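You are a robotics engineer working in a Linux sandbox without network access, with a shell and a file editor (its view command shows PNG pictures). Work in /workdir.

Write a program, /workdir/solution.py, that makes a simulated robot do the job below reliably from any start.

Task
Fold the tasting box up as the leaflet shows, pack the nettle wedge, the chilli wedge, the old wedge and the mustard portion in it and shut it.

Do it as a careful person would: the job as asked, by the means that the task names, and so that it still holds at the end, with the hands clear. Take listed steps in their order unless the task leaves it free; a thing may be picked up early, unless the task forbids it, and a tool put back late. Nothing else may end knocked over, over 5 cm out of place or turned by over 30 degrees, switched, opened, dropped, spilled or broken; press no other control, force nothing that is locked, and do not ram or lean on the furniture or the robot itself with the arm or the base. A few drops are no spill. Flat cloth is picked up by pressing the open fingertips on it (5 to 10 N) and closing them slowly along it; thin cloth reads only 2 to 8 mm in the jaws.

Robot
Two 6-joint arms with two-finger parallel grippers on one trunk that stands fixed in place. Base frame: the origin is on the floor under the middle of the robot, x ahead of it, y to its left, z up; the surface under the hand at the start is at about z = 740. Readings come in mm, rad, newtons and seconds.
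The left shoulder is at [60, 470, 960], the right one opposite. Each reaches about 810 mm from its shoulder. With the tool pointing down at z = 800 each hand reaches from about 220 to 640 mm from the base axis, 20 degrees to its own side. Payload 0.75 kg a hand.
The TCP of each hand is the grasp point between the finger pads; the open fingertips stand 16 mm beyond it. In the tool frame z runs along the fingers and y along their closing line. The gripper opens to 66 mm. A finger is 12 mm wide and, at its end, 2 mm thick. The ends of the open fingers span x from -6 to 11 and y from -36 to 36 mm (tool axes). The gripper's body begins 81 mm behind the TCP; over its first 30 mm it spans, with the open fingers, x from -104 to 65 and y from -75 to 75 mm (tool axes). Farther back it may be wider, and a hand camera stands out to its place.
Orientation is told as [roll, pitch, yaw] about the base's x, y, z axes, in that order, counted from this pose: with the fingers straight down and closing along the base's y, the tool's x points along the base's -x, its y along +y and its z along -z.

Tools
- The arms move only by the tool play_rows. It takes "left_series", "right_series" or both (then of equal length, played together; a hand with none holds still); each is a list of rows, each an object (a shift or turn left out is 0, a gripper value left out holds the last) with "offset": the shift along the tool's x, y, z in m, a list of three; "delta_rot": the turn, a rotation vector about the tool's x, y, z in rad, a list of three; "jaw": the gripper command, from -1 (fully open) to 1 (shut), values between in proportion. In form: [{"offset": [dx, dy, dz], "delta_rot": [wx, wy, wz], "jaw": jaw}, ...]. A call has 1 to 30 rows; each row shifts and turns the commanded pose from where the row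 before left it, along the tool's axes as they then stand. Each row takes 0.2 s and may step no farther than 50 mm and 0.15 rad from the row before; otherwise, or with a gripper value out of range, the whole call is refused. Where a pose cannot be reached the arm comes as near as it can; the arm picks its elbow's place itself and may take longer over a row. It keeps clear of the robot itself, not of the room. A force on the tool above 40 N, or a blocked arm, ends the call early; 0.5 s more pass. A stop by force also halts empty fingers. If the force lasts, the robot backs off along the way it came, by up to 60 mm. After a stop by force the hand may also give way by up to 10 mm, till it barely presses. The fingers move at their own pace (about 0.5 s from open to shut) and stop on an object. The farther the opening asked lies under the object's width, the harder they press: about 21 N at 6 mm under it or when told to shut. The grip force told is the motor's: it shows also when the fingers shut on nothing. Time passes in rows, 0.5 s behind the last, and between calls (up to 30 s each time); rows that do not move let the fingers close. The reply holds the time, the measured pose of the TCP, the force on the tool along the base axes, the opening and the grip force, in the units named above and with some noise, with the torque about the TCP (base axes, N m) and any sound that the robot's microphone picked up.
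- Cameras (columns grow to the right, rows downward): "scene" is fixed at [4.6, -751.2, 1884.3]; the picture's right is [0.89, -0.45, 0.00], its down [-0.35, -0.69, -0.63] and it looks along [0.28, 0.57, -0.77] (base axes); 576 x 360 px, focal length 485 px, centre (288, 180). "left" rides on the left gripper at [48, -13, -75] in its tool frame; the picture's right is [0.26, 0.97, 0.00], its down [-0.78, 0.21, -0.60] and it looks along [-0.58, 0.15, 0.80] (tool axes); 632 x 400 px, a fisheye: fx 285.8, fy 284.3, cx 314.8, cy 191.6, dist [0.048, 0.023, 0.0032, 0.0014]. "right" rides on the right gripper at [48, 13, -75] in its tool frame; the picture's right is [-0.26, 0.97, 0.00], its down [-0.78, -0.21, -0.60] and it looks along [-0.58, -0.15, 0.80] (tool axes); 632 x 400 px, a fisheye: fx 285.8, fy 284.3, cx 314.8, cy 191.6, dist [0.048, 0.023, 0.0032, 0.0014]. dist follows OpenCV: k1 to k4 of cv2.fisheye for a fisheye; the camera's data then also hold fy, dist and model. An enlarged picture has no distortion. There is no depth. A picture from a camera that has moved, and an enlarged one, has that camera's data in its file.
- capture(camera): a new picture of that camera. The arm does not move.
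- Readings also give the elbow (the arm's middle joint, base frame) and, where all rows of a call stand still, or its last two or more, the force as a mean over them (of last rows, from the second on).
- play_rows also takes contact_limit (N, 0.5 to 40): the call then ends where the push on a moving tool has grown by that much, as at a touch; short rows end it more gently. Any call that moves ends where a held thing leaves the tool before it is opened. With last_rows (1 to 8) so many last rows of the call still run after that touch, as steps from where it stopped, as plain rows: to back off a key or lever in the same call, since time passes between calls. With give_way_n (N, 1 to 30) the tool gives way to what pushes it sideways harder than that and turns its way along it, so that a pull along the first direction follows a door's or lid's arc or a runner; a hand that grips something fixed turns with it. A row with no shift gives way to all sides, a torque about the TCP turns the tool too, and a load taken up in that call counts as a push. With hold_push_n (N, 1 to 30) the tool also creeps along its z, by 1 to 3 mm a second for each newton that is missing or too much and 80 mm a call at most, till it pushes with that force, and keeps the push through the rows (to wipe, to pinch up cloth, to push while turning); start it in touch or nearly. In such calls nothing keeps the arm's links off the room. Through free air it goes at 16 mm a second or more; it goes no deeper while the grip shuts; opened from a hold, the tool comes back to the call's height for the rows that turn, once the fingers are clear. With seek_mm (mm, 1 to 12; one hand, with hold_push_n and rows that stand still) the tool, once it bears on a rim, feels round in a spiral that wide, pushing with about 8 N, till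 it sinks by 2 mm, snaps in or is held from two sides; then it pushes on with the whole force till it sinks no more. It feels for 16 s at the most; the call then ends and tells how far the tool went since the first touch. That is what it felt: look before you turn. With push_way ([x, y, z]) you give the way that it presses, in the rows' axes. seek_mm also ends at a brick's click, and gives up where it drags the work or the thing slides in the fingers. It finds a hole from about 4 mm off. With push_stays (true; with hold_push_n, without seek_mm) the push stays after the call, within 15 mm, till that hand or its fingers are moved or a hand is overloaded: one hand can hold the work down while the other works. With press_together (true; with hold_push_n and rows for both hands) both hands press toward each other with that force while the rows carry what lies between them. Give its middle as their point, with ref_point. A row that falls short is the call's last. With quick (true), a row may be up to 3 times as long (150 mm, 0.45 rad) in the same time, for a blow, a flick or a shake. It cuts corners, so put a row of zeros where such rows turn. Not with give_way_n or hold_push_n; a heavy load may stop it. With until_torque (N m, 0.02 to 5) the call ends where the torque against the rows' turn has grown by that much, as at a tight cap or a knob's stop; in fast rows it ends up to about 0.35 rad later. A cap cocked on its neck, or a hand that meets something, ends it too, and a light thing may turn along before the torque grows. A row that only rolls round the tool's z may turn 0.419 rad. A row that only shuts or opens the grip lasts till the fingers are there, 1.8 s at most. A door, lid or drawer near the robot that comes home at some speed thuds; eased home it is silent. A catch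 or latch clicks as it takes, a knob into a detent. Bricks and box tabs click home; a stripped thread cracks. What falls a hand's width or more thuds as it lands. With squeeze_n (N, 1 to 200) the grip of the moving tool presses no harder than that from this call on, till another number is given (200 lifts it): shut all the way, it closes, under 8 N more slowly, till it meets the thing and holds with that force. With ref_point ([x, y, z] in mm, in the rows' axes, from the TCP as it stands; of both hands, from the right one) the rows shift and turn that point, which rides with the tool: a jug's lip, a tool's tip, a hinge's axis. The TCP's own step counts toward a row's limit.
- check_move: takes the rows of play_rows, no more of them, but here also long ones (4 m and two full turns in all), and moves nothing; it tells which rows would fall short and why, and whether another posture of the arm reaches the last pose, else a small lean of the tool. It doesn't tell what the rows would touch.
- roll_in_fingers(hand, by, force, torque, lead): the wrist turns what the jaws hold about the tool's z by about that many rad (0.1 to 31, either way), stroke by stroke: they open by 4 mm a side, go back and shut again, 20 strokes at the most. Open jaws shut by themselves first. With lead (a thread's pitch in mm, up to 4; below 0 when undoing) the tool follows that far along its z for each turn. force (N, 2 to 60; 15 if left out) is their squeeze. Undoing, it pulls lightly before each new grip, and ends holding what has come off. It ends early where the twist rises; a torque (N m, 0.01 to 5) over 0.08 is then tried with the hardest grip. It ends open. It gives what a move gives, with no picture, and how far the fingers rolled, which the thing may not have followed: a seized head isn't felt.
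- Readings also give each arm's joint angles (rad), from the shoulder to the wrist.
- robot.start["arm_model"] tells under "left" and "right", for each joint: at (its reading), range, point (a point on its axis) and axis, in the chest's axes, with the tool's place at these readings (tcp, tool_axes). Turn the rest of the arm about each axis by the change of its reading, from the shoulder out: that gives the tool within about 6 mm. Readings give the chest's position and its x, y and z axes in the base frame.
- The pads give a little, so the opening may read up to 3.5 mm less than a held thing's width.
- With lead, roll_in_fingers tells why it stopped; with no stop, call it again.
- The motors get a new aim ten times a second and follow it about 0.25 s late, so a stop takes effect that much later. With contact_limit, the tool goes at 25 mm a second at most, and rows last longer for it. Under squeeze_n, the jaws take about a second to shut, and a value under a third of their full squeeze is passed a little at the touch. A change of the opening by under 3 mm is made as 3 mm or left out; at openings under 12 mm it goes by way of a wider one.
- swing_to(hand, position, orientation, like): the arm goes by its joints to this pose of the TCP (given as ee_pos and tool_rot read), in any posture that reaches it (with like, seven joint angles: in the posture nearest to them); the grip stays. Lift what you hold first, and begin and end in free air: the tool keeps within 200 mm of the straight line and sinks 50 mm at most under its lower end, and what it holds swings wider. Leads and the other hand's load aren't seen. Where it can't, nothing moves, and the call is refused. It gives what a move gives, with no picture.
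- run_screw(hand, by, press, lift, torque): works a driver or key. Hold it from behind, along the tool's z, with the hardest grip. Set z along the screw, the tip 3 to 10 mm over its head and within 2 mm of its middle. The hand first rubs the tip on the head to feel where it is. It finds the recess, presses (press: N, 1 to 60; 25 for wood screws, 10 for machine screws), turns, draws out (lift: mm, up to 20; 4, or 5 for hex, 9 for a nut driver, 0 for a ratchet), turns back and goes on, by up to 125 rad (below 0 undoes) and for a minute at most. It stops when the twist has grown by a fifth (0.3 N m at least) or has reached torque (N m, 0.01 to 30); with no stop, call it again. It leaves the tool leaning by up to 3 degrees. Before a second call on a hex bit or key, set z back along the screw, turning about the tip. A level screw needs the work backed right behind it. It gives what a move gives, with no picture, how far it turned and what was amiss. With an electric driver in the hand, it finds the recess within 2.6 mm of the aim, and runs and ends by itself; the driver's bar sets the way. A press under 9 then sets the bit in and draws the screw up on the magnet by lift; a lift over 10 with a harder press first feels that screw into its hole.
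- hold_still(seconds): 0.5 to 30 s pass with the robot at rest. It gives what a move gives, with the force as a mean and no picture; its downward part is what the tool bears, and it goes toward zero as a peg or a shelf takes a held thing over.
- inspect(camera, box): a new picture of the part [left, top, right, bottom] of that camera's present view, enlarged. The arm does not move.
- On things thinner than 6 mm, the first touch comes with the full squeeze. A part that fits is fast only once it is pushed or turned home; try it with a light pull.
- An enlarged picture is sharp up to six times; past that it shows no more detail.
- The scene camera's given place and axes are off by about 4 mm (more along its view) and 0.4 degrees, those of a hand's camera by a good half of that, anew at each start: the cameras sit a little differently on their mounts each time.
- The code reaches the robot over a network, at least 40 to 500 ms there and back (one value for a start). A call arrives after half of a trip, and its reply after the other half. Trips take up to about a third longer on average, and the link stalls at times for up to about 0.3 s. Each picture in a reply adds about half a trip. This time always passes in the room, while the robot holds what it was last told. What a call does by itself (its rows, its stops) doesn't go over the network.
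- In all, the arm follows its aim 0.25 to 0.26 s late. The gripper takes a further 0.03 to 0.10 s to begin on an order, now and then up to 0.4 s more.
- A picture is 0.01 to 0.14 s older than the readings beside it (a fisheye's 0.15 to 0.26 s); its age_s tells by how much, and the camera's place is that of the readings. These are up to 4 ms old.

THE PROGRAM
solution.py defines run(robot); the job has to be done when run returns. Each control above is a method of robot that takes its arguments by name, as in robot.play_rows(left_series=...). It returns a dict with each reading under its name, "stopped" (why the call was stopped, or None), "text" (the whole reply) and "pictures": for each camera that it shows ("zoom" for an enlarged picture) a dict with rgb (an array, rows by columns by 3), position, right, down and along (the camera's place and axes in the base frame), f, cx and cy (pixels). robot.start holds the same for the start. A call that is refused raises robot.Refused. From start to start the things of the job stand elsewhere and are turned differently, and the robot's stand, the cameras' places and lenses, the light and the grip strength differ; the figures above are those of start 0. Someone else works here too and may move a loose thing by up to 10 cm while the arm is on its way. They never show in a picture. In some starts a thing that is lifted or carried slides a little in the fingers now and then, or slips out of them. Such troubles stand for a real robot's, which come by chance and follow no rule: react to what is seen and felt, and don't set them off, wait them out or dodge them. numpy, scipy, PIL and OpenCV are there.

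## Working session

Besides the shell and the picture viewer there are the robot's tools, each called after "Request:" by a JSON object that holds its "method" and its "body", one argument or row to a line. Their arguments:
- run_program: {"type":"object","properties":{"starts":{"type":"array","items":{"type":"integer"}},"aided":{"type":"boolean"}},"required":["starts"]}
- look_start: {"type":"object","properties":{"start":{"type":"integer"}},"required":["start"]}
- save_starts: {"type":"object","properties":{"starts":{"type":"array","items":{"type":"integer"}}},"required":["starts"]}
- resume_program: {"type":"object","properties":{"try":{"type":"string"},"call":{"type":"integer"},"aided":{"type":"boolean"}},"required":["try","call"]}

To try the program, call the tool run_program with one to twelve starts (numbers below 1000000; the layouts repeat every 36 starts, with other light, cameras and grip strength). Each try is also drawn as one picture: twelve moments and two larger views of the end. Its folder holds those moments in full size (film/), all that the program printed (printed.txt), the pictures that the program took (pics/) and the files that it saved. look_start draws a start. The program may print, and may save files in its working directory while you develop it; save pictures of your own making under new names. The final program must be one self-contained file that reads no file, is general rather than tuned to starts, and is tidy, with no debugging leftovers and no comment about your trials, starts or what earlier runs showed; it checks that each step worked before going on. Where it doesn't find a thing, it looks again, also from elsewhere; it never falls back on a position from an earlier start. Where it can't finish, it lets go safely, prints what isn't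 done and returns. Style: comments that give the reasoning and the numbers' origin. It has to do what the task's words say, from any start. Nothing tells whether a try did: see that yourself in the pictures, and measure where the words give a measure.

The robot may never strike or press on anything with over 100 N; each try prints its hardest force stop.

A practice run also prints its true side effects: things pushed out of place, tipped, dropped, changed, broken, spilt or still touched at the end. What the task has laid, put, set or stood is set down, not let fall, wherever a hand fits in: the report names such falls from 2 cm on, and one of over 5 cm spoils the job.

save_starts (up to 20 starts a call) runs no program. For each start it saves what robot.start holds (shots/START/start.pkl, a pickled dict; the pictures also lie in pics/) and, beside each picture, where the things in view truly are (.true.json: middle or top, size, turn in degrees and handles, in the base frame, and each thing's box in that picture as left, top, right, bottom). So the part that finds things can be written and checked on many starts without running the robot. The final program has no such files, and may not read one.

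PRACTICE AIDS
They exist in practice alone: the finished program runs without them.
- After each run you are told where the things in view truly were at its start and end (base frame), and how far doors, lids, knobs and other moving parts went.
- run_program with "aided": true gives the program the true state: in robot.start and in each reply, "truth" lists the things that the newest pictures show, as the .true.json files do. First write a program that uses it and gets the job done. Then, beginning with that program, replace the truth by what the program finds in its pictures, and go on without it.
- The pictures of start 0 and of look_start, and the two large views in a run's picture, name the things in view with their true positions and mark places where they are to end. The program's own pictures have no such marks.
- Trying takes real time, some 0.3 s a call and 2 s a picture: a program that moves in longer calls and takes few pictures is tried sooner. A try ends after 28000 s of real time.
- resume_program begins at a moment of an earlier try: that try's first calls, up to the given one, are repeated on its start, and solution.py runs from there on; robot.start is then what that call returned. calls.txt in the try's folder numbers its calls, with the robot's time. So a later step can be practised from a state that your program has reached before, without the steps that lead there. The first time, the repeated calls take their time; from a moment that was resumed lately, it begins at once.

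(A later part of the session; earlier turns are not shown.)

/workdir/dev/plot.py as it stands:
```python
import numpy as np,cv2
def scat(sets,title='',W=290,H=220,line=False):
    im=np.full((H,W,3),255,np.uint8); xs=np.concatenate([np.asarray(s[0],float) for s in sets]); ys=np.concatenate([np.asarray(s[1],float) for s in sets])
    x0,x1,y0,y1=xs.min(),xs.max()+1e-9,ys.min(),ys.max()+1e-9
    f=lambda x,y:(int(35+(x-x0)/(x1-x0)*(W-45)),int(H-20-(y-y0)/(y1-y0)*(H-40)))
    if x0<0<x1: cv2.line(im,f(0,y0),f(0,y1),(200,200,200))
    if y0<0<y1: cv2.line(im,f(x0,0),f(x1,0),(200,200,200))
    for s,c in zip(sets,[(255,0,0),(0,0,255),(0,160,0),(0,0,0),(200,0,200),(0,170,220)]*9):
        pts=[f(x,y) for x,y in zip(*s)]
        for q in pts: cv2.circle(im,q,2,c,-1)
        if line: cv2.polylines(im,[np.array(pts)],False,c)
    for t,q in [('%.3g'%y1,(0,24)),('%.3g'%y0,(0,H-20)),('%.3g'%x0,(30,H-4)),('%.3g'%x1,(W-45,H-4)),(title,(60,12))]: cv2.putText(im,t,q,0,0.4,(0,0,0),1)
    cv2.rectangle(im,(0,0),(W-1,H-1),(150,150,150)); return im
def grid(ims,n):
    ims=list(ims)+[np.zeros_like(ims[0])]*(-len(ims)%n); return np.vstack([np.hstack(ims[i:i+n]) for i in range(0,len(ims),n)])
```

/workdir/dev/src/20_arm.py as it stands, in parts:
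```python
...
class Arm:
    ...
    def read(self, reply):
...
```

```bash
cd /workdir; cat dev/src/80_tmp.py dev/src/90_dev.py; cat dev/build.sh dev/p.sh
```

```text
def held(F, lean, tilt, toward, mount):
    """closing along F's x; body leaning toward -x by lean, and toward `toward` by tilt; big mount on that side if mount>0"""
    s = np.sign(F[:3, 1] @ toward)
    x = vec(0, -s * mount, 0)
    return F[:3, :3] @ about_y(-rad(lean)) @ turn(vec(-s * rad(tilt), 0, 0)) @ np.stack([x, np.cross(-UP, x), -UP], 1)
def finger(R, jaw=0, toward=UP):
    """lowest corner of the finger on the side `toward`"""
    return vec(3 - 7 * np.clip(R[2, 0] * 20, -1, 1), np.sign(R[:, 1] @ toward) * jaw / 2, 16)
def put(F, p, R, jaw=0, which=1):
    return tip_at(apply(F, p), R, finger(R, jaw, which * F[:3, 0]))
def against(rig, hand, goals, step, press):
    other = 'left' if hand == 'right' else 'right'; o = rig.arms[other]
    tk = rig.track(hand, goals, step)
    return rig.play({hand: tk, other: [(o.aim, None, -press * UP - p * (1, 1, 0)) for _, _, p in tk]})
def truthB(rig):
    b = rig.robot.truth['tasting box']; return flat(b['centre'][0], b['centre'][1], rad(b['yaw'] - 180))
def showf(rig, hand, F, tag):
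    a = rig.arms[hand]; T = inverse(F) @ a.tool(); R = T[:3, :3]; X = vec(1, 0, 0)
    print(tag, 'in', apply(T, finger(R, a.width, -X)), 'out', apply(T, finger(R, a.width, X)), 'w', a.width, 'g', rig.robot.last[hand + '_grasp_force'], 'felt', F[:3, :3].T @ felt(a), tr(rig))
def drag(rig, place, goal, press=8, spots={'left': (20, 150), 'right': (30, -230)}):
    R = {h: TOOL_DOWN @ about_z(0) for h in HANDS}
    def at(h, p, z): return tip_at(apply(flat(*p), (*spots[h], z)), about_z(p[2]) @ TOOL_DOWN)
    rig.play({h: rig.joint_track(h, [at(h, place, 100)], 30) for h in HANDS})
    rig.play({h: rig.track(h, [at(h, place, 14)], 20) + [] for h in HANDS})
    rig.play({h: rig.track(h, [at(h, place, 4), (at(h, place, CARD), 30, -press * UP)], 5) for h in HANDS})
    n = int(max(gap(at(h, place, 0), at(h, goal, 0))[0] for h in HANDS) / 8) + 1
    way = [place + (goal - place) * s for s in np.arange(1, n + 1) / n]
    pull = {h: 0.47 * press * unit((at(h, goal, 0) - at(h, place, 0))[:3, 3]) for h in HANDS}
    rig.play({h: rig.track(h, [(at(h, p, CARD), 30, pull[h] - press * UP) for p in way] + [(at(h, goal, CARD), 30, -press * UP), at(h, goal, CARD), at(h, goal, 100)], 20) for h in HANDS})
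def placeof(B): return vec(B[0, 3], B[1, 3], np.arctan2(B[1, 0], B[0, 0]))
def relocate(rig, B, hand):
    v = rig.look(hand); place, n = fit_blank([v], placeof(B), (30, 12, 6, 3, 3)); print('   located', place[:2], round(deg(place[2]), 2), n, tr(rig)); return flat(*place)
def straddle(rig, hand, B, C, length, tilt, mount, press=26, sq=13, top=30, quiet=False, lag=0.0, w0=65):
    own = vec(0, rig.arms[hand].side, 0) if abs(C[0, 0]) > 0.5 else U; F = B @ C
    at = lambda lean, z, w: put(F, (length + 3 - w0, 0, z), held(F, lean, tilt, own, mount), w, -1)
    show = (lambda t: None) if quiet else lambda t: showf(rig, hand, F, t)
    rig.travel(hand, at(-2.2, 70, w0), jaw=w0)
    rig.go(hand, at(-2.2, 12, w0), step=20); rig.settle(hand, 0.8); show('above')
    rig.go(hand, at(-2.2, 4.3, w0), *[(at(-2.2, CARD, w0), w0, -8 * UP)] * 2, step=5); show('press')
    rig.go(hand, *[(at(-2.2, CARD, w0 - 2), 0, -8 * UP)] * 7, squeeze_n=5); show('touch')
    push = -press * UP
    rig.go(hand, (at(-0.5, CARD, w0 - 3), 0, -12 * UP), (at(0.5, CARD, w0 - 3), 0, push)); show('press')
    rig.go(hand, *[(at(0.5, CARD, w0 - 3), 0, push)] * 3, squeeze_n=sq); show('squeeze')
    for a in range(6, top + 1, 6):
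        rig.go(hand, (at(a * (1 - lag) - 5.2, CARD, w0 - 3), 0, push), (at(a * (1 - lag) - 2.2, CARD, w0 - 3), 0, push), step=5); show(f'rot{a}')
        if rig.arms[hand].width < length - 8: break
    w = rig.arms[hand].width + 3.5
    rig.go(hand, (at(a / 3, CARD, w0 - 3), 0, push), *[(at(a / 3, CARD, w), w, push)] * 3, (at(a / 3, CARD, w), w, 0 * UP), at(a / 3, 40, w), step=15); showf(rig, hand, F, 'free')
    rig.go(hand, at(0, 70, 66), jaw=66, squeeze_n=200)
    return B
def hold(rig, hand, B, at, out, jaw, tilt, mount, press):
    F = B @ crease((*at, 0), out); R = held(F, 0, tilt, vec(0, rig.arms[hand].side, 0), mount)
    p = lambda z: put(F, (0, 0, z), R)
    rig.travel(hand, p(90), jaw=jaw); rig.go(hand, p(14), step=20); rig.settle(hand, 1.0)
    rig.go(hand, p(4.3), *[(p(CARD), jaw, -press * UP)] * 2, step=5)
def unhold(rig, hand, up=90):
    a = rig.arms[hand]; T = a.tool(a.aim); rig.go(hand, T, pose(UP * up) @ T)
def felt(a):
    J = np.stack([a.loads(a.q, d)[1] for d in np.eye(3)], 1)
    w = STIFFNESS / STIFFNESS.max()
    return np.linalg.lstsq(J * w[:, None] ** 0.5, (a.aim + a.strain - a.q) * w ** 0.5, rcond=None)[0]
def overfold(rig, hand, F, length, start, tilt, mount, dwell=0, lean=-15, quiet=False, top=140):
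    own = vec(0, rig.arms[hand].side, 0) if abs(F[0, 0]) > 0.5 else U; R = held(F, lean, tilt, own, mount); r = length - 11
    show = (lambda t: None) if quiet else lambda t: showf(rig, hand, F, t)
    at = lambda x, z: put(F, (x, 0, z), R, 66, 1)
    def arc(a, r=r, f=0):
        c, s = np.cos(rad(a)), np.sin(rad(a))
        return (at(r * c + 1.4 * s, 1.4 + r * s - 1.4 * c), 66, f * (F[:3, :3] @ vec(-s, 0, c)))
    edge = length * np.cos(rad(start))
    rig.travel(hand, at(max(edge + 8, 25), 80), jaw=66); rig.go(hand, at(edge + 8, 4) if start < 60 else at(25, 35), step=20); rig.settle(hand); show('behind')
    if start < 60: rig.go(hand, arc(8, r - 2), arc(20, r - 6), arc(40, r - 6), arc(60, r - 4), step=5); show('60')
    else: rig.go(hand, arc(60))
    rig.go(hand, arc(80, f=1), arc(100, f=2), arc(120, f=3), arc(top, f=4), step=5); show('top')
    f = 4; since = None
    for k in range(40):
        T = inverse(F) @ rig.arms[hand].tool(); p = apply(T, finger(T[:3, :3], 66, U)); a = deg(np.arctan2(p[2] - 1.4, p[0])) + 2
        now = rig.robot.last.get('time_s', k)
        if since is None and a > top - 1.5: since = now; f *= 0.75
        if since is not None and now - since > dwell: break
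        f = np.clip(f + np.clip((top - a) * 0.4, -3, 2), 0, 20); rig.go(hand, arc(top, f=f)); (show(f'more {now:.0f} {a:.0f} {f:.1f}') if k % 4 == 0 else 0)
    rig.go(hand, *[arc(b) for b in (120, 100, 80)], at(30, 90), step=10); showf(rig, hand, F, 'free')
def ear(rig, hand, B, s, mount, start=0, top=160, dwell=1.0, fine=False, tilt=36, jaw=50):
    t = rig.arms[hand].side; F = B @ crease((92.5 * s, 93.2 * t, 0), U * s)
    def arc(a, off=0, up=0):
        c, n = np.cos(rad(a)), np.sin(rad(a)); r = 47; N = vec(s * c, t * n, 0)
        lean = np.interp(a, (0, 90, 160), (7, 0, -17))
        R = turn(rad([0, lean * s, 0])) @ hand_axes((0, tilt * t), 90 * t * mount)
        d = 7 * abs(R[:, 0] @ N) + 2 * max(-c, 0) + 1.4 + off
        pad = TIP + (0, np.sign(R[0, 1] * s) * jaw / 2, 0)
        return B @ tip_at(vec(s * (92.5 - r * n), t * (93.2 + r * c), 13 + a / 20 + up) + d * N, R, pad)
    rig.travel(hand, arc(start, 17, 65), jaw=jaw)
    rig.go(hand, arc(start, 15), step=20)
    if fine:
        for a in (0, 15, 30, 45, 60, 80, 100, 120, 140, top):
            rig.go(hand, arc(a), step=8); showf(rig, hand, F, f'a{a}')
            if np.linalg.norm(felt(rig.arms[hand])) > 12: raise Trouble('jam')
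    else:
        rig.go(hand, *[arc(a) for a in np.linspace(start, top, 14)], step=8); showf(rig, hand, F, 'round')
    if dwell: rig.note(rig.robot.hold_still(seconds=dwell))
    rig.go(hand, *[arc(a) for a in (140, 120, 100, 80)], arc(65), arc(65, 0, 60), step=20); showf(rig, hand, F, 'free')
def front(rig, B, fine=True, roll=0, u=0, skip=False):
    hand = 'left'; F = B @ crease((0, 0, 0), V)
    def at(v, z, lean, w):
        R = hand_axes((0, lean), roll); return (B @ tip_at((u, v, z), R, TIP - (0, np.sign(R[1, 1]) * w / 2, 0)), w, 0 * UP)
    def run_(tag, goals, step=6, **k):
        for g in ([[g] for g in goals] if fine else [goals]):
            rig.go(hand, *g, step=step, **k); showf(rig, hand, F, tag)
            if np.linalg.norm(felt(rig.arms[hand])) > 22: raise Trouble('jam')
    rig.go(hand, at(235, 50, 20, 66)); rig.travel(hand, at(230, 50, 40, 0)[0], jaw=0); rig.go(hand, at(222, 8, 40, 0), step=20)
    run_('scoop', [at(200, 5, 40, 0)])
    def on(fw, wt, iw, r, lean, w):
        M = folded({'front': fw, 'top': wt, 'inner': iw})['inner']; p = apply(M, (0, 156.4 + r, -1)); return at(p[1], p[2], lean, w)
    run_('lift', [on(fw, 8, 7, r, 38, w) for fw, r, w in ((10, 45, 0), (25, 43, 12), (40, 43, 30), (55, 43, 45), (72, 43, 60), (90, 43, 62))])
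    run_('over', [on(91, wt, iw, 45, lean, w) for wt, iw, lean, w in ((20, 12, 38, 62), (40, 12, 36, 65), (60, 12, 30, 65), (80, 12, 18, 62), (96, 14, 10, 56), (98, 30, 4, 46), (98, 45, 0, 37))], 5)
    run_('down', [on(91, wt, iw, 46, lean, w) for wt, iw, lean, w in ((98, 58, -2, 28), (92, 72, -3, 22), (86, 85, -3, 16))], 5)
    T = at(88.5, 8, -2, 9)[0]; print('holder', felt(rig.arms['right']))
    run_('pinch', [(T, 9, 0 * UP), (T, 0, 0 * UP), (T, 0, 0 * UP)]); shot(rig, hand)
    rig.go(hand, *[(T, 30, 0 * UP)] * 3, pose(UP * 70) @ T); showf(rig, hand, F, 'free')
def nudge(rig, hand, B, s, v=45):
    t = rig.arms[hand].side; R = hand_axes((5 * s, 30 * t), -90 * t); pad = TIP + (0, np.sign(R[0, 1] * s) * 33, 0)
    at = lambda x, z: B @ tip_at((s * (93 + x), v * t, z), R, pad)
    rig.travel(hand, at(22, 85), jaw=66); rig.go(hand, at(22, 38), step=20); rig.go(hand, at(-3, 38), at(-3, 38), step=6)
    showf(rig, hand, B, 'nudge'); rig.go(hand, at(15, 38), at(15, 85), step=20); showf(rig, hand, B, 'free')
def edge_lift(rig, hand, F, length, top=45, push=6, roll=0, lean=4, follow=0.3, fine=True, jaw=66, tilt=(0, 0)):
    out = F[:3, 0]
    def at(a, off=0, f=0, down=0, up=0):
        c, s = np.cos(rad(a)), np.sin(rad(a))
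        R = turn(F[:3, 1] * rad(lean - follow * a)) @ hand_axes(tilt, roll)
        T = put(F, ((length + off) * c + 1.4 * s, 0, 1.4 - 1.4 * c + (length + off) * s + up), R, jaw, 1)
        return (T, jaw, -f * (out * c + UP * s) - down * UP)
    show = lambda t: showf(rig, hand, F, t) if fine else None
    rig.travel(hand, at(0, 6, up=70)[0], jaw=jaw); rig.go(hand, at(0, 6, up=10), step=20); rig.settle(hand, 0.8)
    rig.go(hand, at(0, 5, up=1), at(0, 4, 0, 3), at(0, 0, 2, 3), at(0, 0, push + 2, 3), at(0, 0, push + 2, 3), step=5); show('push')
    for a in range(9, top + 1, 9):
        rig.go(hand, at(a - 4.5, 0, push), at(a, 0, push), step=6); show(f'a{a}')
    rig.go(hand, at(top - 10, 0, push / 2), at(top - 20, 8), step=12); showf(rig, hand, F, 'free')
def hold2(rig, hand, B, at, jaw, tilt, mount, press, high=90):
    P = apply(B, (*at, 0)); d = unit((rig.arms[hand].shoulder - P) * (1, 1, 0)); F = crease(P, np.cross(d, UP)); R = held(F, 0, tilt, d, mount)
    p = lambda z: put(F, (0, 0, z), R)
    rig.travel(hand, p(high), jaw=jaw); rig.go(hand, p(14), step=20); rig.settle(hand, 1.0)
    rig.go(hand, p(4.3), *[(p(CARD), jaw, -press * UP)] * 2, step=5)


# ======================= DEV ONLY =======================
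import pickle, json, os
np.set_printoptions(precision=1, suppress=True, linewidth=220)
class Tap:
    def __init__(s, robot): s._r = robot; s.n = 0; s.last = robot.start; s.start = robot.start; s.Refused = robot.Refused; s.truth = {}; s.log = []; s.verbose = False
    def __getattr__(s, name):
        f = getattr(s._r, name)
        def call(**k):
            s.n += 1
            r = f(**k)
            if 'left_ee_pos' in r: s.last = r
            for t in r.get('truth') or []: s.truth[t['name'].replace('tasting box ', '')] = dict(t, n=s.n)
            snd = [l for l in r['text'].split('\n') if 'sound' in l.lower() or 'heard' in l.lower() or 'click' in l.lower()]
            if snd or r['stopped']: print('   call', s.n, name, snd, r['stopped'])
            if 'out of reach' in r['text']: print('   call', s.n, [l for l in r['text'].split('\n') if 'truth' not in l and 'joint' not in l][:12], {a: b for a, b in k.items()} if s.verbose else '')
            return r
        return call
def checkpoint(obj, name, **extra):
    rig = getattr(obj, 'rig', obj); tap = rig.robot; rig.robot = None
    import sys, types; m = types.ModuleType(__name__); m.__dict__.update(globals()); sys.modules[__name__] = m
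    pickle.dump((obj, tap.n, extra), open(f'ck_{name}.pkl', 'wb')); rig.robot = tap
    print(f'CHECKPOINT {name} call {tap.n}')
def restore(robot, path):
    class U(pickle.Unpickler):
        def find_class(s, m, n): return globals()[n] if n in globals() and 'numpy' not in m else super().find_class(m, n)
    obj, n, extra = U(open(path, 'rb')).load(); rig = getattr(obj, 'rig', obj); rig.robot = Tap(robot); rig.robot.n = n; rig.mute = False
    for a in rig.arms.values():
        if not hasattr(a, 'strain'): a.strain = np.zeros(6)
        if not hasattr(a, 'bias'): a.bias = np.zeros(6)
        if not hasattr(a, 'push'): a.push = np.zeros(3)
    return obj, extra
SHORT = {'right side': 'nS', 'left side': 'fS', 'right front ear': 'nFE', 'left front ear': 'fFE', 'right back ear': 'nBE', 'left back ear': 'fBE', 'front wall': 'FW', 'wall top': 'WT', 'inner wall': 'IW', 'back wall': 'BW', 'lid': 'LID', 'right lid wing': 'nW', 'left lid wing': 'fW', 'lid flap': 'FL'}
def tr(rig):
    t = rig.robot.truth; b = t.get('tasting box')
    return (f"box {b['centre']} {(b['yaw'])%360-180:.0f} t{b['tilt']} " if b else '') + ' '.join(f"{v}={t[k]['now']:.0f}" + ('' if t[k]['n'] == rig.robot.n else '?') for k, v in SHORT.items() if k in t and abs(t[k]['now']) > 0.5)
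def snap(rig, name, B, lo=(-170, -200, 0), hi=(170, 230, 130)):
    pts = apply(B, [(a, b, c) for a in (lo[0], hi[0]) for b in (lo[1], hi[1]) for c in (lo[2], hi[2])])
    v = rig.overview(pts); im = np.clip(v.rgb[..., ::-1], 0, 255).astype('u1').copy()
    cv2.putText(im, name, (4, 16), 0, 0.55, (0, 255, 255), 1); cv2.imwrite(f'snap_{rig.robot.n:04d}.png', im)
    return v
def st(rig, hand, B, tag=''):
    a = rig.arms[hand]; Bi = inverse(B)
    print(tag, hand[0], 'aim', apply(Bi, apply(a.tool(a.aim), TIP)), 'tip', apply(Bi, a.tip()), 'w', a.width, 'F', B[:3, :3].T @ a.force, tr(rig))
TRUE = {'right side': 'near side', 'left side': 'far side', 'right front ear': 'near front ear', 'left front ear': 'far front ear', 'right back ear': 'near back ear', 'left back ear': 'far back ear', 'front wall': 'front', 'wall top': 'top', 'inner wall': 'inner', 'back wall': 'back', 'lid': 'lid', 'right lid wing': 'near wing', 'left lid wing': 'far wing', 'lid flap': 'flap'}
def true_angles(rig):
    t = rig.robot.truth; return {v: t[k]['now'] for k, v in TRUE.items() if k in t}
def hand_boxes(jaw):
    b = [('rail', (-22, -75, -98), (22, 75, -73)), ('mount', (-118, -25, -138), (-25, 25, -95)), ('cam', (20, -30, -97), (65, 30, -70)), ('wrist', (-35, -40, -230), (35, 40, -98))]
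    for s in (1, -1):
        for z0, z1 in ((8, 16), (-2, 8), (-15, -2), (-30, -15), (-45, -30), (-73, -45)):
            f = min(1, (16 - (0.6 * z0 + 0.4 * z1)) / 73); y = sorted((s * jaw / 2, s * (jaw / 2 + 2 + 25 * f)))
            b.append(('finger' if z1 > -40 else 'fbase', (-4 - 26 * f, y[0], z0), (10 + 20 * f, y[1], z1)))
    return [n for n, _, _ in b], np.array([l for _, l, _ in b], float), np.array([h for _, _, h in b], float)
_G = np.array([(a, b, c) for a in np.linspace(0, 1, 5) for b in np.linspace(0, 1, 5) for c in np.linspace(0, 1, 5) if sum(x in (0, 1) for x in (a, b, c)) >= 2])
def hand_points(jaw):
    n, lo, hi = hand_boxes(jaw); return np.repeat(n, len(_G)), (lo[:, None] + (hi - lo)[:, None] * _G).reshape(-1, 3)
def to_hand(T, jaw, P):
    n, lo, hi = hand_boxes(jaw); Q = apply(inverse(T), P)[:, None]; d = np.maximum(lo - Q, Q - hi)
    return n, np.linalg.norm(np.maximum(d, 0), axis=2) + np.minimum(d.max(2), 0)
def panel_points(B, angles):
    M = folded(angles); names, P = [], []
    for k, p in PANELS.items():
        c = p.corners + UP * 1.4
        if abs((M[k][2, 2]) - 1) < 1e-3 and abs(M[k][2, 3]) < 1: continue
        e = np.vstack([np.linspace(a, b, int(np.linalg.norm(b - a) / 6) + 2) for a, b in zip(c, np.roll(c, -1, 0))])
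        e = np.vstack([e] + [c.mean(0) + (e[::2] - c.mean(0)) * f for f in (0.75, 0.5, 0.25)])
        P.append(apply(B @ M[k], e)); names += [k] * len(e)
    return np.array(names), (np.vstack(P) if P else np.zeros((0, 3)))
def clearances(rig, state, B=None, angles=None):
    """state: hand -> (q, jaw, push)"""
    out = {}; T = {h: rig.arms[h].tool(state[h][0]) for h in HANDS}
    def put_(k, d): out[k] = min(out.get(k, 999), d)
    for h, o in (HANDS, HANDS[::-1]):
        n, P = hand_points(state[h][1]); P = apply(T[h], P)
        m, d = to_hand(T[o], state[o][1], P); i, j = np.unravel_index(d.argmin(), d.shape); put_(f'{h[0]}.{n[i]}-{o[0]}.{m[j]}', d.min())
        body = n != 'finger'; i = P[body, 2].argmin(); put_(f'{h[0]}.{n[body][i]}-table', P[body, 2].min() - TABLE)
        a = rig.arms[h]; C = apply(a.nominal(state[h][0] + sum(a.loads(state[h][0], state[h][2]))), hand_points(state[h][1])[1])
        put_(f'{h[0]}-platform', np.maximum(C[:, 0] - 180, C[:, 2] - 840).min())
        d = (590 + 0.577 * (P[:, 2] - TABLE) - P[:, 0]) * 0.866 + 999 * (np.abs(P[:, 1]) > 340); put_(f'{h[0]}.{n[d.argmin()]}-leaflet', d.min())
        q = state[h][0]; m = deg(np.minimum(q - Q_MIN, Q_MAX - q)); put_(f'{h[0]}-q{m.argmin() + 1}', m.min()); put_(f'{h[0]}-singular', abs(deg(q[4])))
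        put_(f'{h[0]}-reach', 606 - np.linalg.norm(a.links(state[h][0])[1] - a.shoulder))
        if angles:
            pn, PP = panel_points(B, angles)
            if len(PP):
                m, d = to_hand(T[h], state[h][1], PP); d = d[:, [k != 'finger' for k in m]]; m = [k for k in m if k != 'finger']
                i, j = np.unravel_index(d.argmin(), d.shape); put_(f'{h[0]}.{m[j]}-{pn[i]}', d.min())
    return out
WORST = {}
_play = Rig.play
def _checked(self, tracks, **options):
    if getattr(self, 'watch', True) and isinstance(self.robot, Tap):
        worst = {}; st_ = {h: (a.aim, a.width if a.jaw is None else a.jaw, a.push) for h, a in self.arms.items()}
        B = truthB(self) if 'tasting box' in self.robot.truth else None; ang = true_angles(self) if B is not None else None
        if B is None: B, ang = getattr(self, 'devB', None), getattr(self, 'devang', None)
        for i in range(max(len(t) for t in tracks.values())):
            for h, t in tracks.items():
                s = t[min(i, len(t) - 1)]; st_[h] = (s[0], st_[h][1] if s[1] is None else s[1], s[2] if len(s) > 2 and s[2] is not None else np.zeros(3))
            for k, d in clearances(self, st_, B, ang).items(): worst[k] = min(worst.get(k, 999), d)
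        for k, d in worst.items(): WORST[k] = min(WORST.get(k, 999), d)
        bad = {k: round(d) for k, d in worst.items() if d < (3 if 'finger' in k else 4 if '-q' in k or 'sing' in k else 10)}
        if bad and not getattr(self, 'mute', False) and bad != getattr(self, 'lastbad', None): print('   !! call', self.robot.n + 1, bad)
        self.lastbad = bad
    return _play(self, tracks, **options)
Rig.play = _checked
def shot(rig, hand, name=''):
    im = rig.robot.capture(camera=hand)['pictures'][hand]['rgb'][..., ::-1].copy()
    cv2.putText(im, name, (4, 16), 0, 0.55, (0, 255, 255), 1); cv2.imwrite(f'snap_{rig.robot.n:04d}.png', im)
import traceback, sys
def guarded(f):
    def g(robot):
        try: f(robot)
        except Exception as e: print('EXC', repr(e), [(x.name, x.lineno) for x in traceback.extract_tb(sys.exc_info()[2])][1:])
    return g
def quiet(f):
    """prints go to log.txt, so that the tool's reply stays short"""
    def g(robot):
        out = sys.stdout; sys.stdout = open('log.txt', 'w', buffering=1)
        try: guarded(f)(robot)
        finally: sys.stdout = out
        print(open('log.txt').read()[-200:].split('\n', 1)[-1])
    return g
#!/bin/bash
cd /workdir; cat dev/src/*.py $1 > solution.py; echo 'run = quiet(run)' >> solution.py; python3 -m py_compile solution.py
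#!/bin/bash
# condensed printed.txt of the last run
d=$(ls -d /workdir/runs/* | tail -1); sed -E 's/box \[([0-9]+)\.0, ([-0-9]+)\.0, ([0-9]+)\.0\]/@\1,\2,\3/; s/ +/ /g; s/\[ /[/g' $d/log.txt | sed -E "${1:-s/x/x/}" | cut -c1-230
```

```bash
cd /workdir; for f in e30 e23 e24 e25 e28; do echo "#### $f"; cat dev/exp/$f.py; done; cat dev/dry.py dev/load.py dev/snaps.py
```

```text
#### e30
def trial(rig, hand, F, length, sq, ff, press, top, w0=64, dz=3.3):
    out = F[:3, 0]; other = 'right' if hand == 'left' else 'left'; o = rig.arms[other]; own = V * rig.arms[hand].side; log = []; arm = rig.arms[hand]
    def go(*goals, step=5, **k):
        tk = rig.track(hand, goals, step); rig.play({hand: tk, other: [(o.aim, None, -26 * UP - 0.7 * p * (1, 1, 0)) for _, _, p in tk]}, **k)
    def note(tag=''):
        T = inverse(F) @ arm.tool(); R = T[:3, :3]; a, b = apply(T, finger(R, arm.width, -U)), apply(T, finger(R, arm.width, U))
        t = rig.robot.truth.get('left side' if out[0] > 0 else 'right side', {'now': 0})
        log.append(f"{tag}({a[0]:.1f},{a[2]:.1f} {b[0]:.1f},{b[2]:.1f}) g{rig.robot.last.get(hand + '_grasp_force', 0):.0f} {t['now']:.1f}|"); return b
    outer = lambda x, z, lean, w=w0: put(F, (x, 0, z), held(F, lean, 0, own, 1), w, 1)
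    rig.travel(hand, outer(length + 5, 25, -4), jaw=w0); rig.go(hand, outer(length + 5, 6, -4), step=20); rig.settle(hand, 0.8)
    go((outer(length + 5, 1, -4), w0, 0 * UP), (outer(length + 4, 0, -4), w0, -4 * UP), *[(outer(length, 0, -4), w0, -4 * UP - 5 * out)] * 3)
    edge = note('edge')[0]
    inner = lambda lean: put(F, (edge - w0, 0, CARD), held(F, lean, 0, own, 1), w0, -1)
    go((outer(edge, 0, -3), w0, -4 * UP - 5 * out), *[(inner(-2), w0, -8 * UP - 5 * out)] * 2); note('both')
    go(*[(inner(-2), 0, -8 * UP - 5 * out)] * 6, squeeze_n=5); note('touch')
    push = -press * UP - ff * out
    go((inner(-0.5), 0, -12 * UP - 5 * out), (inner(0), 0, push)); go(*[(inner(0), 0, push)] * 3, squeeze_n=sq); note('sq')
    for a in range(3, top + 1, 3):
        go((inner(a), 0, push)); note()
        if arm.width < length - 8: break
    else: go((inner(a / 2), 0, push), (inner(a / 4), 0, push))
    T = arm.tool(); w = min(arm.width + 8, 66)
    go((T, 0, -12 * UP)); go(*[(T, w, -12 * UP)] * 3, (T, w, 0 * UP), (pose(UP * 25) @ T, w, 0 * UP), step=15, squeeze_n=200); note('free')
    print(f'sq{sq} ff{ff} press{press}', ' '.join(log), tr(rig)[:28])
def run(robot):
    rig, ex = restore(robot, f'/workdir/runs/058_start13/ck_drag.pkl'); B = ex['B']; place = placeof(B); t0 = None
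    def moved():
        if 'tasting box' not in rig.robot.truth: return B
        t = np.array(rig.robot.truth['tasting box']['centre'][:2]); return flat(*(place[:2] + t - t0), place[2])
    rig.note(rig.robot.hold_still(seconds=0.5))
    if 'tasting box' in rig.robot.truth: t0 = np.array(rig.robot.truth['tasting box']['centre'][:2])
    hold(rig, 'right', B, (0, 0), U, 40, 30, 1, 26)
    C = crease((91.5, 72, 0), U)
    rig.travel('left', tip_at((500, 200, 840), hand_axes((0, 0), 90)))
    for sq, ff, press, top in ((13, 0, 26, 12), (13, 7, 26, 12), (9, 5, 20, 12), (19, 10, 26, 12), (14, 8, 24, 36)):
        trial(rig, 'left', moved() @ C, 53.5, sq, ff, press, top)
    checkpoint(rig, 'lift', B=moved())
#### e23
def front2(rig, B, fine=True, roll=0, u=0):
    hand = 'left'; F = B @ crease((0, 0, 0), V)
    def at(v, z, lean, w, f=0):
        R = hand_axes((0, lean), roll); return (B @ tip_at((u, v, z), R, TIP - (0, np.sign(R[1, 1]) * w / 2, 0)), w, -f * UP)
    def run_(tag, goals, step=6, fine=True, **k):
        for g in ([[g] for g in goals] if fine else [goals]):
            rig.go(hand, *g, step=step, **k); showf(rig, hand, F, tag); print('      R', rig.arms['right'].force, rig.arms['right'].tip(), 'L', rig.arms['left'].force)
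            if np.linalg.norm(felt(rig.arms[hand])) > 28: raise Trouble('jam')
    rig.go(hand, at(235, 50, 20, 66)); rig.travel(hand, at(230, 50, 40, 0)[0], jaw=0); rig.go(hand, at(222, 8, 40, 0), step=20)
    run_('scoop', [at(200, 5, 40, 0)])
    def on(fw, wt, iw, r, lean, w, f=0):
        M = folded({'front': fw, 'top': wt, 'inner': iw})['inner']; p = apply(M, (0, 156.4 + r, -1)); return at(p[1], p[2], lean, w, f)
    run_('lift', [on(fw, 8, 7, r, 38, w) for fw, r, w in ((10, 45, 0), (25, 43, 12), (40, 43, 30), (55, 43, 45), (72, 43, 60), (90, 43, 62))], fine=False)
    run_('over', [on(91, wt, iw, 45, lean, w) for wt, iw, lean, w in ((20, 12, 38, 62), (40, 12, 36, 65), (60, 12, 30, 65), (80, 12, 18, 62), (96, 14, 10, 56))], 5, fine=False)
    checkpoint(rig, 'roll', B=B)
    run_('over', [on(91, 98, iw, 46, lean, w, f) for iw, lean, w, f in ((25, 4, 51, 3), (35, 0, 45, 5), (42, 0, 41, 6), (48, 0, 37, 7), (54, 0, 32, 8), (54, 0, 32, 12))], 5)
    shot(rig, hand)
    checkpoint(rig, 'down', B=B)
def run(robot):
    rig, ex = restore(robot, '/workdir/runs/048_start33/ck_edge.pkl'); B = flat(421.5, 52.5, rad(-1))
    front2(rig, B)
#### e24
def run(robot):
    rig, ex = restore(robot, '/workdir/runs/051_start33/ck_down.pkl'); B = ex['B']; hand = 'left'; F = B @ crease((0, 0, 0), V)
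    r = rig.arms['right']; aim, push = r.aim, r.push; r.restart(r.nominal(r.q), r.q); rig.play({'right': [(aim, None, push)]})
    def at(v, z, lean, w, f=0, jaw=None):
        R = hand_axes((0, lean), 0); return (B @ tip_at((0, v, z), R, TIP - (0, np.sign(R[1, 1]) * w / 2, 0)), w if jaw is None else jaw, -f * UP)
    def run_(tag, goals, step=6, fine=True, **k):
        for g in ([[g] for g in goals] if fine else [goals]):
            rig.go(hand, *g, step=step, **k); showf(rig, hand, F, tag); print('      R', rig.arms['right'].force, 'L', rig.arms['left'].force)
    run_('p', [at(99.5 - w, 9, 0, w, f) for w, f in ((30, 2), (26, 0), (22, 0), (18, 0), (14, 0), (10, 0))])
    run_('shut', [at(89.5, 9, 0, 10, 0, 0)] * 3)
    shot(rig, hand)
    checkpoint(rig, 'pinch', B=B)
#### e25
def run(robot):
    rig, ex = restore(robot, '/workdir/runs/052_start33/ck_pinch.pkl'); B = flat(423.5, 50.5, rad(-2)); hand = 'left'; F = B @ crease((0, 0, 0), V)
    T = rig.arms[hand].tool()
    for f in (5, 10, 15, 20, 25, 30):
        rig.go(hand, (T, 0, -f * UP)); showf(rig, hand, F, f'f{f}'); print('      R', rig.arms['right'].force, 'L', rig.arms['left'].force)
    shot(rig, hand)
    T = rig.arms[hand].tool()
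    rig.go(hand, (T, 0, 0 * UP), *[(T, 25, 0 * UP)] * 3); showf(rig, hand, F, 'open')
    rig.go(hand, pose(UP * 80) @ T); showf(rig, hand, F, 'free')
    shot(rig, hand)
    checkpoint(rig, 'front', B=B)
#### e28
def run(robot):
    rig = Rig(Tap(robot)); rig.mute = True
    place = rig.calibrate(); goal = vec(412, 60, 0); print(place)
    checkpoint(rig, 'cal', B=flat(*place))
    park = {'left': tip_at((300, 480, 960), TOOL_DOWN), 'right': tip_at((230, -640, 900), TOOL_DOWN)}
    for k in range(3):
        if np.abs((place - goal) * (1, 1, 200)).max() < 5: break
        drag(rig, place, goal)
        rig.play({h: rig.joint_track(h, [park[h]], 66) for h in HANDS})
        place = rig.find_blank(); print(place[:2], deg(place[2]), tr(rig))
    B = flat(*place); t0 = np.array(rig.robot.truth['tasting box']['centre'][:2])
    checkpoint(rig, 'drag', B=B)
    def moved():
        t = np.array(rig.robot.truth['tasting box']['centre'][:2]); return flat(*(place[:2] + t - t0), place[2])
    C = crease((91.5, 60, 0), U)
    straddle(rig, 'left', B, C, 53.5, 0, -1, top=30)
    straddle(rig, 'left', moved(), C, 53.5, 0, -1, top=42, quiet=True); B = moved()
    rig.travel('left', tip_at((480, 250, 860), hand_axes((0, 30), -90)))
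    hold(rig, 'right', B, (0, 25), U, 40, 30, 1, 22)
    overfold(rig, 'left', B @ crease((91.5, 43, 0), U), 53.5, 20, 42, -1, lean=-6, dwell=10, top=135)
    rig.note(rig.robot.hold_still(seconds=10)); snap(rig, 'side', B); print(tr(rig))
"""python3 dev/dry.py dev/exp/eN.py : runs the experiment's motions without the robot"""
import sys
exec(open('/workdir/dev/load.py').read())
LIM = {}
def _dry(self, tracks, **o):
    for h, t in tracks.items():
        a = self.arms[h]
        for s in t:
            r = a.row(*s)
            if np.linalg.norm(r['offset']) > 0.05 or np.linalg.norm(r['delta_rot']) > 0.15: print('ROW TOO LONG', h, np.round(r['offset'], 3), np.round(r['delta_rot'], 3))
            lo, hi = LIM.get(h, (s[0], s[0])); LIM[h] = (np.minimum(lo, s[0]), np.maximum(hi, s[0]))
        a.q = a.aim; a.width = a.width if a.jaw is None else a.jaw
    self.robot.n += 1; self.robot.rows = getattr(self.robot, '__dict__', {}).get('rows', 0) + max(map(len, tracks.values()))
    return {}
_play = _dry
Rig.note = lambda s, r: r
Tap.hold_still = lambda s, **k: {}
showf = snap = shot = checkpoint = lambda *a, **k: None
relocate = lambda rig, B, hand: B
_solve = Arm.solve
def solve(self, T, near=None):
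    q = _solve(self, T, near)
    if q is None:
        q2 = self.joints_for(T, near); print('   no solution', self.name, np.round(T[:3, 3]), None if q2 is None else np.round(deg(q2)))
    return q
Arm.solve = solve
exec(open(sys.argv[1]).read())
try: run(_R)
finally:
    for h, (lo, hi) in LIM.items(): print(h, np.round(deg(lo)), np.round(deg(hi)))
import glob, pickle, sys
for f in sorted(glob.glob('/workdir/dev/src/*.py')): exec(open(f).read())
class _R:
    start = {}; Refused = Exception
def load_ck(path):
    return restore(_R, path)
import sys,glob,cv2,numpy as np
exec(open('/workdir/dev/plot.py').read())
d=sys.argv[1] if len(sys.argv)>1 and sys.argv[1]!='-' else sorted(glob.glob('/workdir/runs/*'))[-1]
fs=sorted(glob.glob(d+'/snap_*.png')); fs=eval('fs['+sys.argv[2]+']') if len(sys.argv)>2 else fs
n=int(sys.argv[3]) if len(sys.argv)>3 else 3; w=int(sys.argv[4]) if len(sys.argv)>4 else 480
cv2.imwrite('/workdir/dev/v.png',grid([cv2.resize(cv2.imread(f),(w,w*5//8),interpolation=cv2.INTER_AREA) for f in fs],n))
```

```bash
cd /workdir; ls start0 start0/pics shots/33 shots/33/pics runs | head -120; cat shots/33/pics/*scene*.true.json | head -c 6000
```

```text
runs:
003_start7
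004_start7
005_start10
005_start7
006_start7
007_start33
008_start33
009_start33
010_start33
011_start33
012_start33
013_start33
014_start33
015_start33
016_start33
017_start33
017_start7
018_start33
019_start33
020_start33
021_start33
022_start33
023_start33
024_start33
025_start33
026_start33
027_start33
028_start33
029_start33
030_start33
031_start33
032_start33
033_start33
034_start33
035_start33
036_start33
037_start33
038_start33
039_start33
040_start33
041_start33
042_start33
043_start33
044_start33
045_start33
046_start33
047_start33
048_start33
049_start33
050_start33
051_start33
052_start33
053_start33
054_start33
055_start33
056_start10
056_start13
056_start14
056_start8
057_start13
058_start13
059_start13

shots/33:
pics
start.pkl

shots/33/pics:
000_left.json
000_left.png
000_left.true.json
000_right.json
000_right.png
000_right.true.json
000_scene.json
000_scene.png
000_scene.true.json

start0:
pics

start0/pics:
000_left.json
000_left.png
000_right.json
000_right.png
000_scene.json
000_scene.png
{"time_s": 0.0, "things": [{"name": "tasting box", "centre": [382.0, 36.0, 741.0], "size": [183.0, 193.0, 3.0], "yaw": 179.0, "tilt": 0, "foot_top_z": [740.0, 743.0], "box": [208, 155, 308, 222]}, {"name": "nettle wedge", "centre": [610.0, 443.0, 752.0], "size": [83.0, 53.0, 24.0], "yaw": -72.0, "tilt": 0, "foot_top_z": [740.0, 764.0], "box": [271, 81, 294, 98]}, {"name": "tasting box inside", "top": [381.0, 34.0, 743.0], "size": [156.0, 156.0], "yaw": 179.0}, {"name": "chilli wedge", "centre": [277.0, 322.0, 752.0], "size": [83.0, 53.0, 24.0], "yaw": -84.0, "tilt": 0, "foot_top_z": [740.0, 764.0], "box": [178, 121, 197, 143]}, {"name": "old wedge", "centre": [648.0, -295.0, 752.0], "size": [83.0, 53.0, 24.0], "yaw": 108.0, "tilt": 0, "foot_top_z": [740.0, 764.0],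 "box": [412, 226, 453, 259]}, {"name": "mustard portion", "centre": [619.0, -426.0, 752.0], "size": [53.0, 53.0, 24.0], "yaw": 146.0, "tilt": 0, "foot_top_z": [740.0, 763.0], "box": [452, 280, 482, 309]}, {"name": "tasting box wall top", "centre": [385.0, 189.0, 741.0], "moves": "turns", "axis": [1.0, -0.02, 0.0], "pivot": [385.0, 185.0, 741.0], "now": -0.0, "shut_open": [90.0, 0.0], "box": [204, 143, 269, 159]}, {"name": "tasting box inner wall", "centre": [386.0, 218.0, 741.0], "handles": [[386.0, 237.0, 741.0]], "moves": "turns", "axis": [1.0, -0.02, 0.0], "pivot": [385.0, 192.0, 741.0], "now": -0.0, "shut_open": [90.0, 0.0], "box": [200, 134, 268, 158]}, {"name": "tasting box front wall", "centre": [385.0, 159.0, 741.0], "moves": "turns", "axis": [1.0, -0.02, 0.0], "pivot": [384.0, 132.0, 741.0], "now": -0.0, "shut_open": [90.0, 0.0], "box": [202, 144, 278, 171]}, {"name": "tasting box right front ear", "centre": [267.0, 161.0, 741.0], "handles": [[271.0, 184.0, 741.0]], "moves": "turns", "axis": [1.0, -0.02, 0.0], "pivot": [265.0, 132.0, 741.0], "now": -0.0, "shut_open": [90.0, 0.0], "box": [185, 159, 207, 176]}, {"name": "tasting box left front ear", "centre": [503.0, 156.0, 741.0], "handles": [[493.0, 178.0, 741.0]], "moves": "turns", "axis": [1.0, -0.02, 0.0], "pivot": [503.0, 126.0, 741.0], "now": -0.0, "shut_open": [90.0, 0.0], "box": [271, 140, 296, 155]}, {"name": "tasting box right side", "centre": [263.0, 39.0, 741.0], "moves": "turns", "axis": [0.02, 1.0, 0.0], "pivot": [290.0, 38.0, 741.0], "now": 0.0, "shut_open": [90.0, 0.0], "box": [187, 172, 230, 227]}, {"name": "tasting box left side", "centre": [500.0, 33.0, 741.0], "moves": "turns", "axis": [-0.02, -1.0, 0.0], "pivot": [473.0, 34.0, 741.0], "now": 0.0, "shut_open": [90.0, 0.0], "box": [279, 151, 328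, 200]}, {"name": "tasting box right back ear", "centre": [261.0, -84.0, 741.0], "handles": [[264.0, -106.0, 741.0]], "moves": "turns", "axis": [-1.0, 0.02, 0.0], "pivot": [261.0, -54.0, 741.0], "now": 0.0, "shut_open": [90.0, 0.0], "box": [208, 221, 237, 245]}, {"name": "tasting box back wall", "centre": [378.0, -87.0, 741.0], "moves": "turns", "axis": [-1.0, 0.02, 0.0], "pivot": [379.0, -61.0, 741.0], "now": -0.0, "shut_open": [90.0, 0.0], "box": [231, 201, 318, 238]}, {"name": "tasting box right lid wing", "centre": [268.0, -206.0, 741.0], "handles": [[251.0, -218.0, 741.0]], "moves": "turns", "axis": [0.02, 1.0, 0.0], "pivot": [289.0, -203.0, 741.0], "now": 0.0, "shut_open": [90.0, 0.0], "box": [227, 239, 269, 302]}]}
```

View /workdir/start0/pics/000_scene.png

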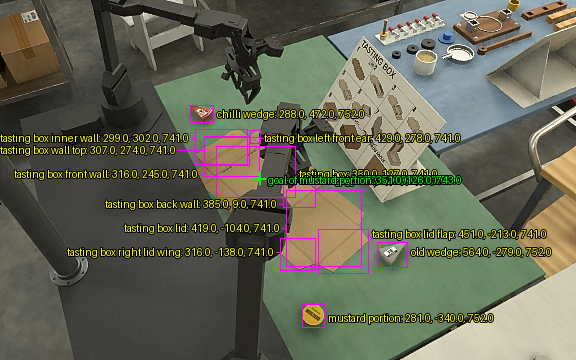

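```bash
cd /workdir
cat > dev/col1.py <<'E'
exec(open('/workdir/dev/load.py').read())
A = pickle.load(open('/workdir/dev/alltruth.pkl','rb'))
print(type(A), (list(A.items())[0] if isinstance(A, dict) else A[0]))
E
python3 dev/col1.py | cut -c1-900; ls shots | wc -l; cat dev/plot.py
```

```text
<class 'dict'> (0, {'tasting box': {'name': 'tasting box', 'centre': [350.0, 127.0, 741.0], 'size': [183.0, 193.0, 3.0], 'yaw': -164.0, 'tilt': 0, 'foot_top_z': [740.0, 743.0], 'box': [115, -66, 322, 113]}, 'nettle wedge': {'name': 'nettle wedge', 'centre': [540.0, 332.0, 752.0], 'size': [83.0, 53.0, 24.0], 'yaw': -100.0, 'tilt': 0, 'foot_top_z': [740.0, 764.0], 'box': [325, 170, 380, 208]}, 'tasting box inside': {'name': 'tasting box inside', 'top': [351.0, 126.0, 743.0], 'size': [156.0, 156.0], 'yaw': -164.0}, 'chilli wedge': {'name': 'chilli wedge', 'centre': [288.0, 472.0, 752.0], 'size': [83.0, 53.0, 24.0], 'yaw': -60.0, 'tilt': 0, 'foot_top_z': [740.0, 764.0], 'box': [482, 45, 550, 96]}, 'old wedge': {'name': 'old wedge', 'centre': [564.0, -279.0, 752.0], 'size': [83.0, 53.0, 24.0], 'yaw': -173.0, 'tilt': 0, 'foot_top_z': [740.0, 764.0], 'box': [-20, 111, 14, 139]}, 'mustard portio
36
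import numpy as np,cv2
def scat(sets,title='',W=290,H=220,line=False):
    im=np.full((H,W,3),255,np.uint8); xs=np.concatenate([np.asarray(s[0],float) for s in sets]); ys=np.concatenate([np.asarray(s[1],float) for s in sets])
    x0,x1,y0,y1=xs.min(),xs.max()+1e-9,ys.min(),ys.max()+1e-9
    f=lambda x,y:(int(35+(x-x0)/(x1-x0)*(W-45)),int(H-20-(y-y0)/(y1-y0)*(H-40)))
    if x0<0<x1: cv2.line(im,f(0,y0),f(0,y1),(200,200,200))
    if y0<0<y1: cv2.line(im,f(x0,0),f(x1,0),(200,200,200))
    for s,c in zip(sets,[(255,0,0),(0,0,255),(0,160,0),(0,0,0),(200,0,200),(0,170,220)]*9):
        pts=[f(x,y) for x,y in zip(*s)]
        for q in pts: cv2.circle(im,q,2,c,-1)
        if line: cv2.polylines(im,[np.array(pts)],False,c)
    for t,q in [('%.3g'%y1,(0,24)),('%.3g'%y0,(0,H-20)),('%.3g'%x0,(30,H-4)),('%.3g'%x1,(W-45,H-4)),(title,(60,12))]: cv2.putText(im,t,q,0,0.4,(0,0,0),1)
    cv2.rectangle(im,(0,0),(W-1,H-1),(150,150,150)); return im
def grid(ims,n):
    ims=list(ims)+[np.zeros_like(ims[0])]*(-len(ims)%n); return np.vstack([np.hstack(ims[i:i+n]) for i in range(0,len(ims),n)])
```

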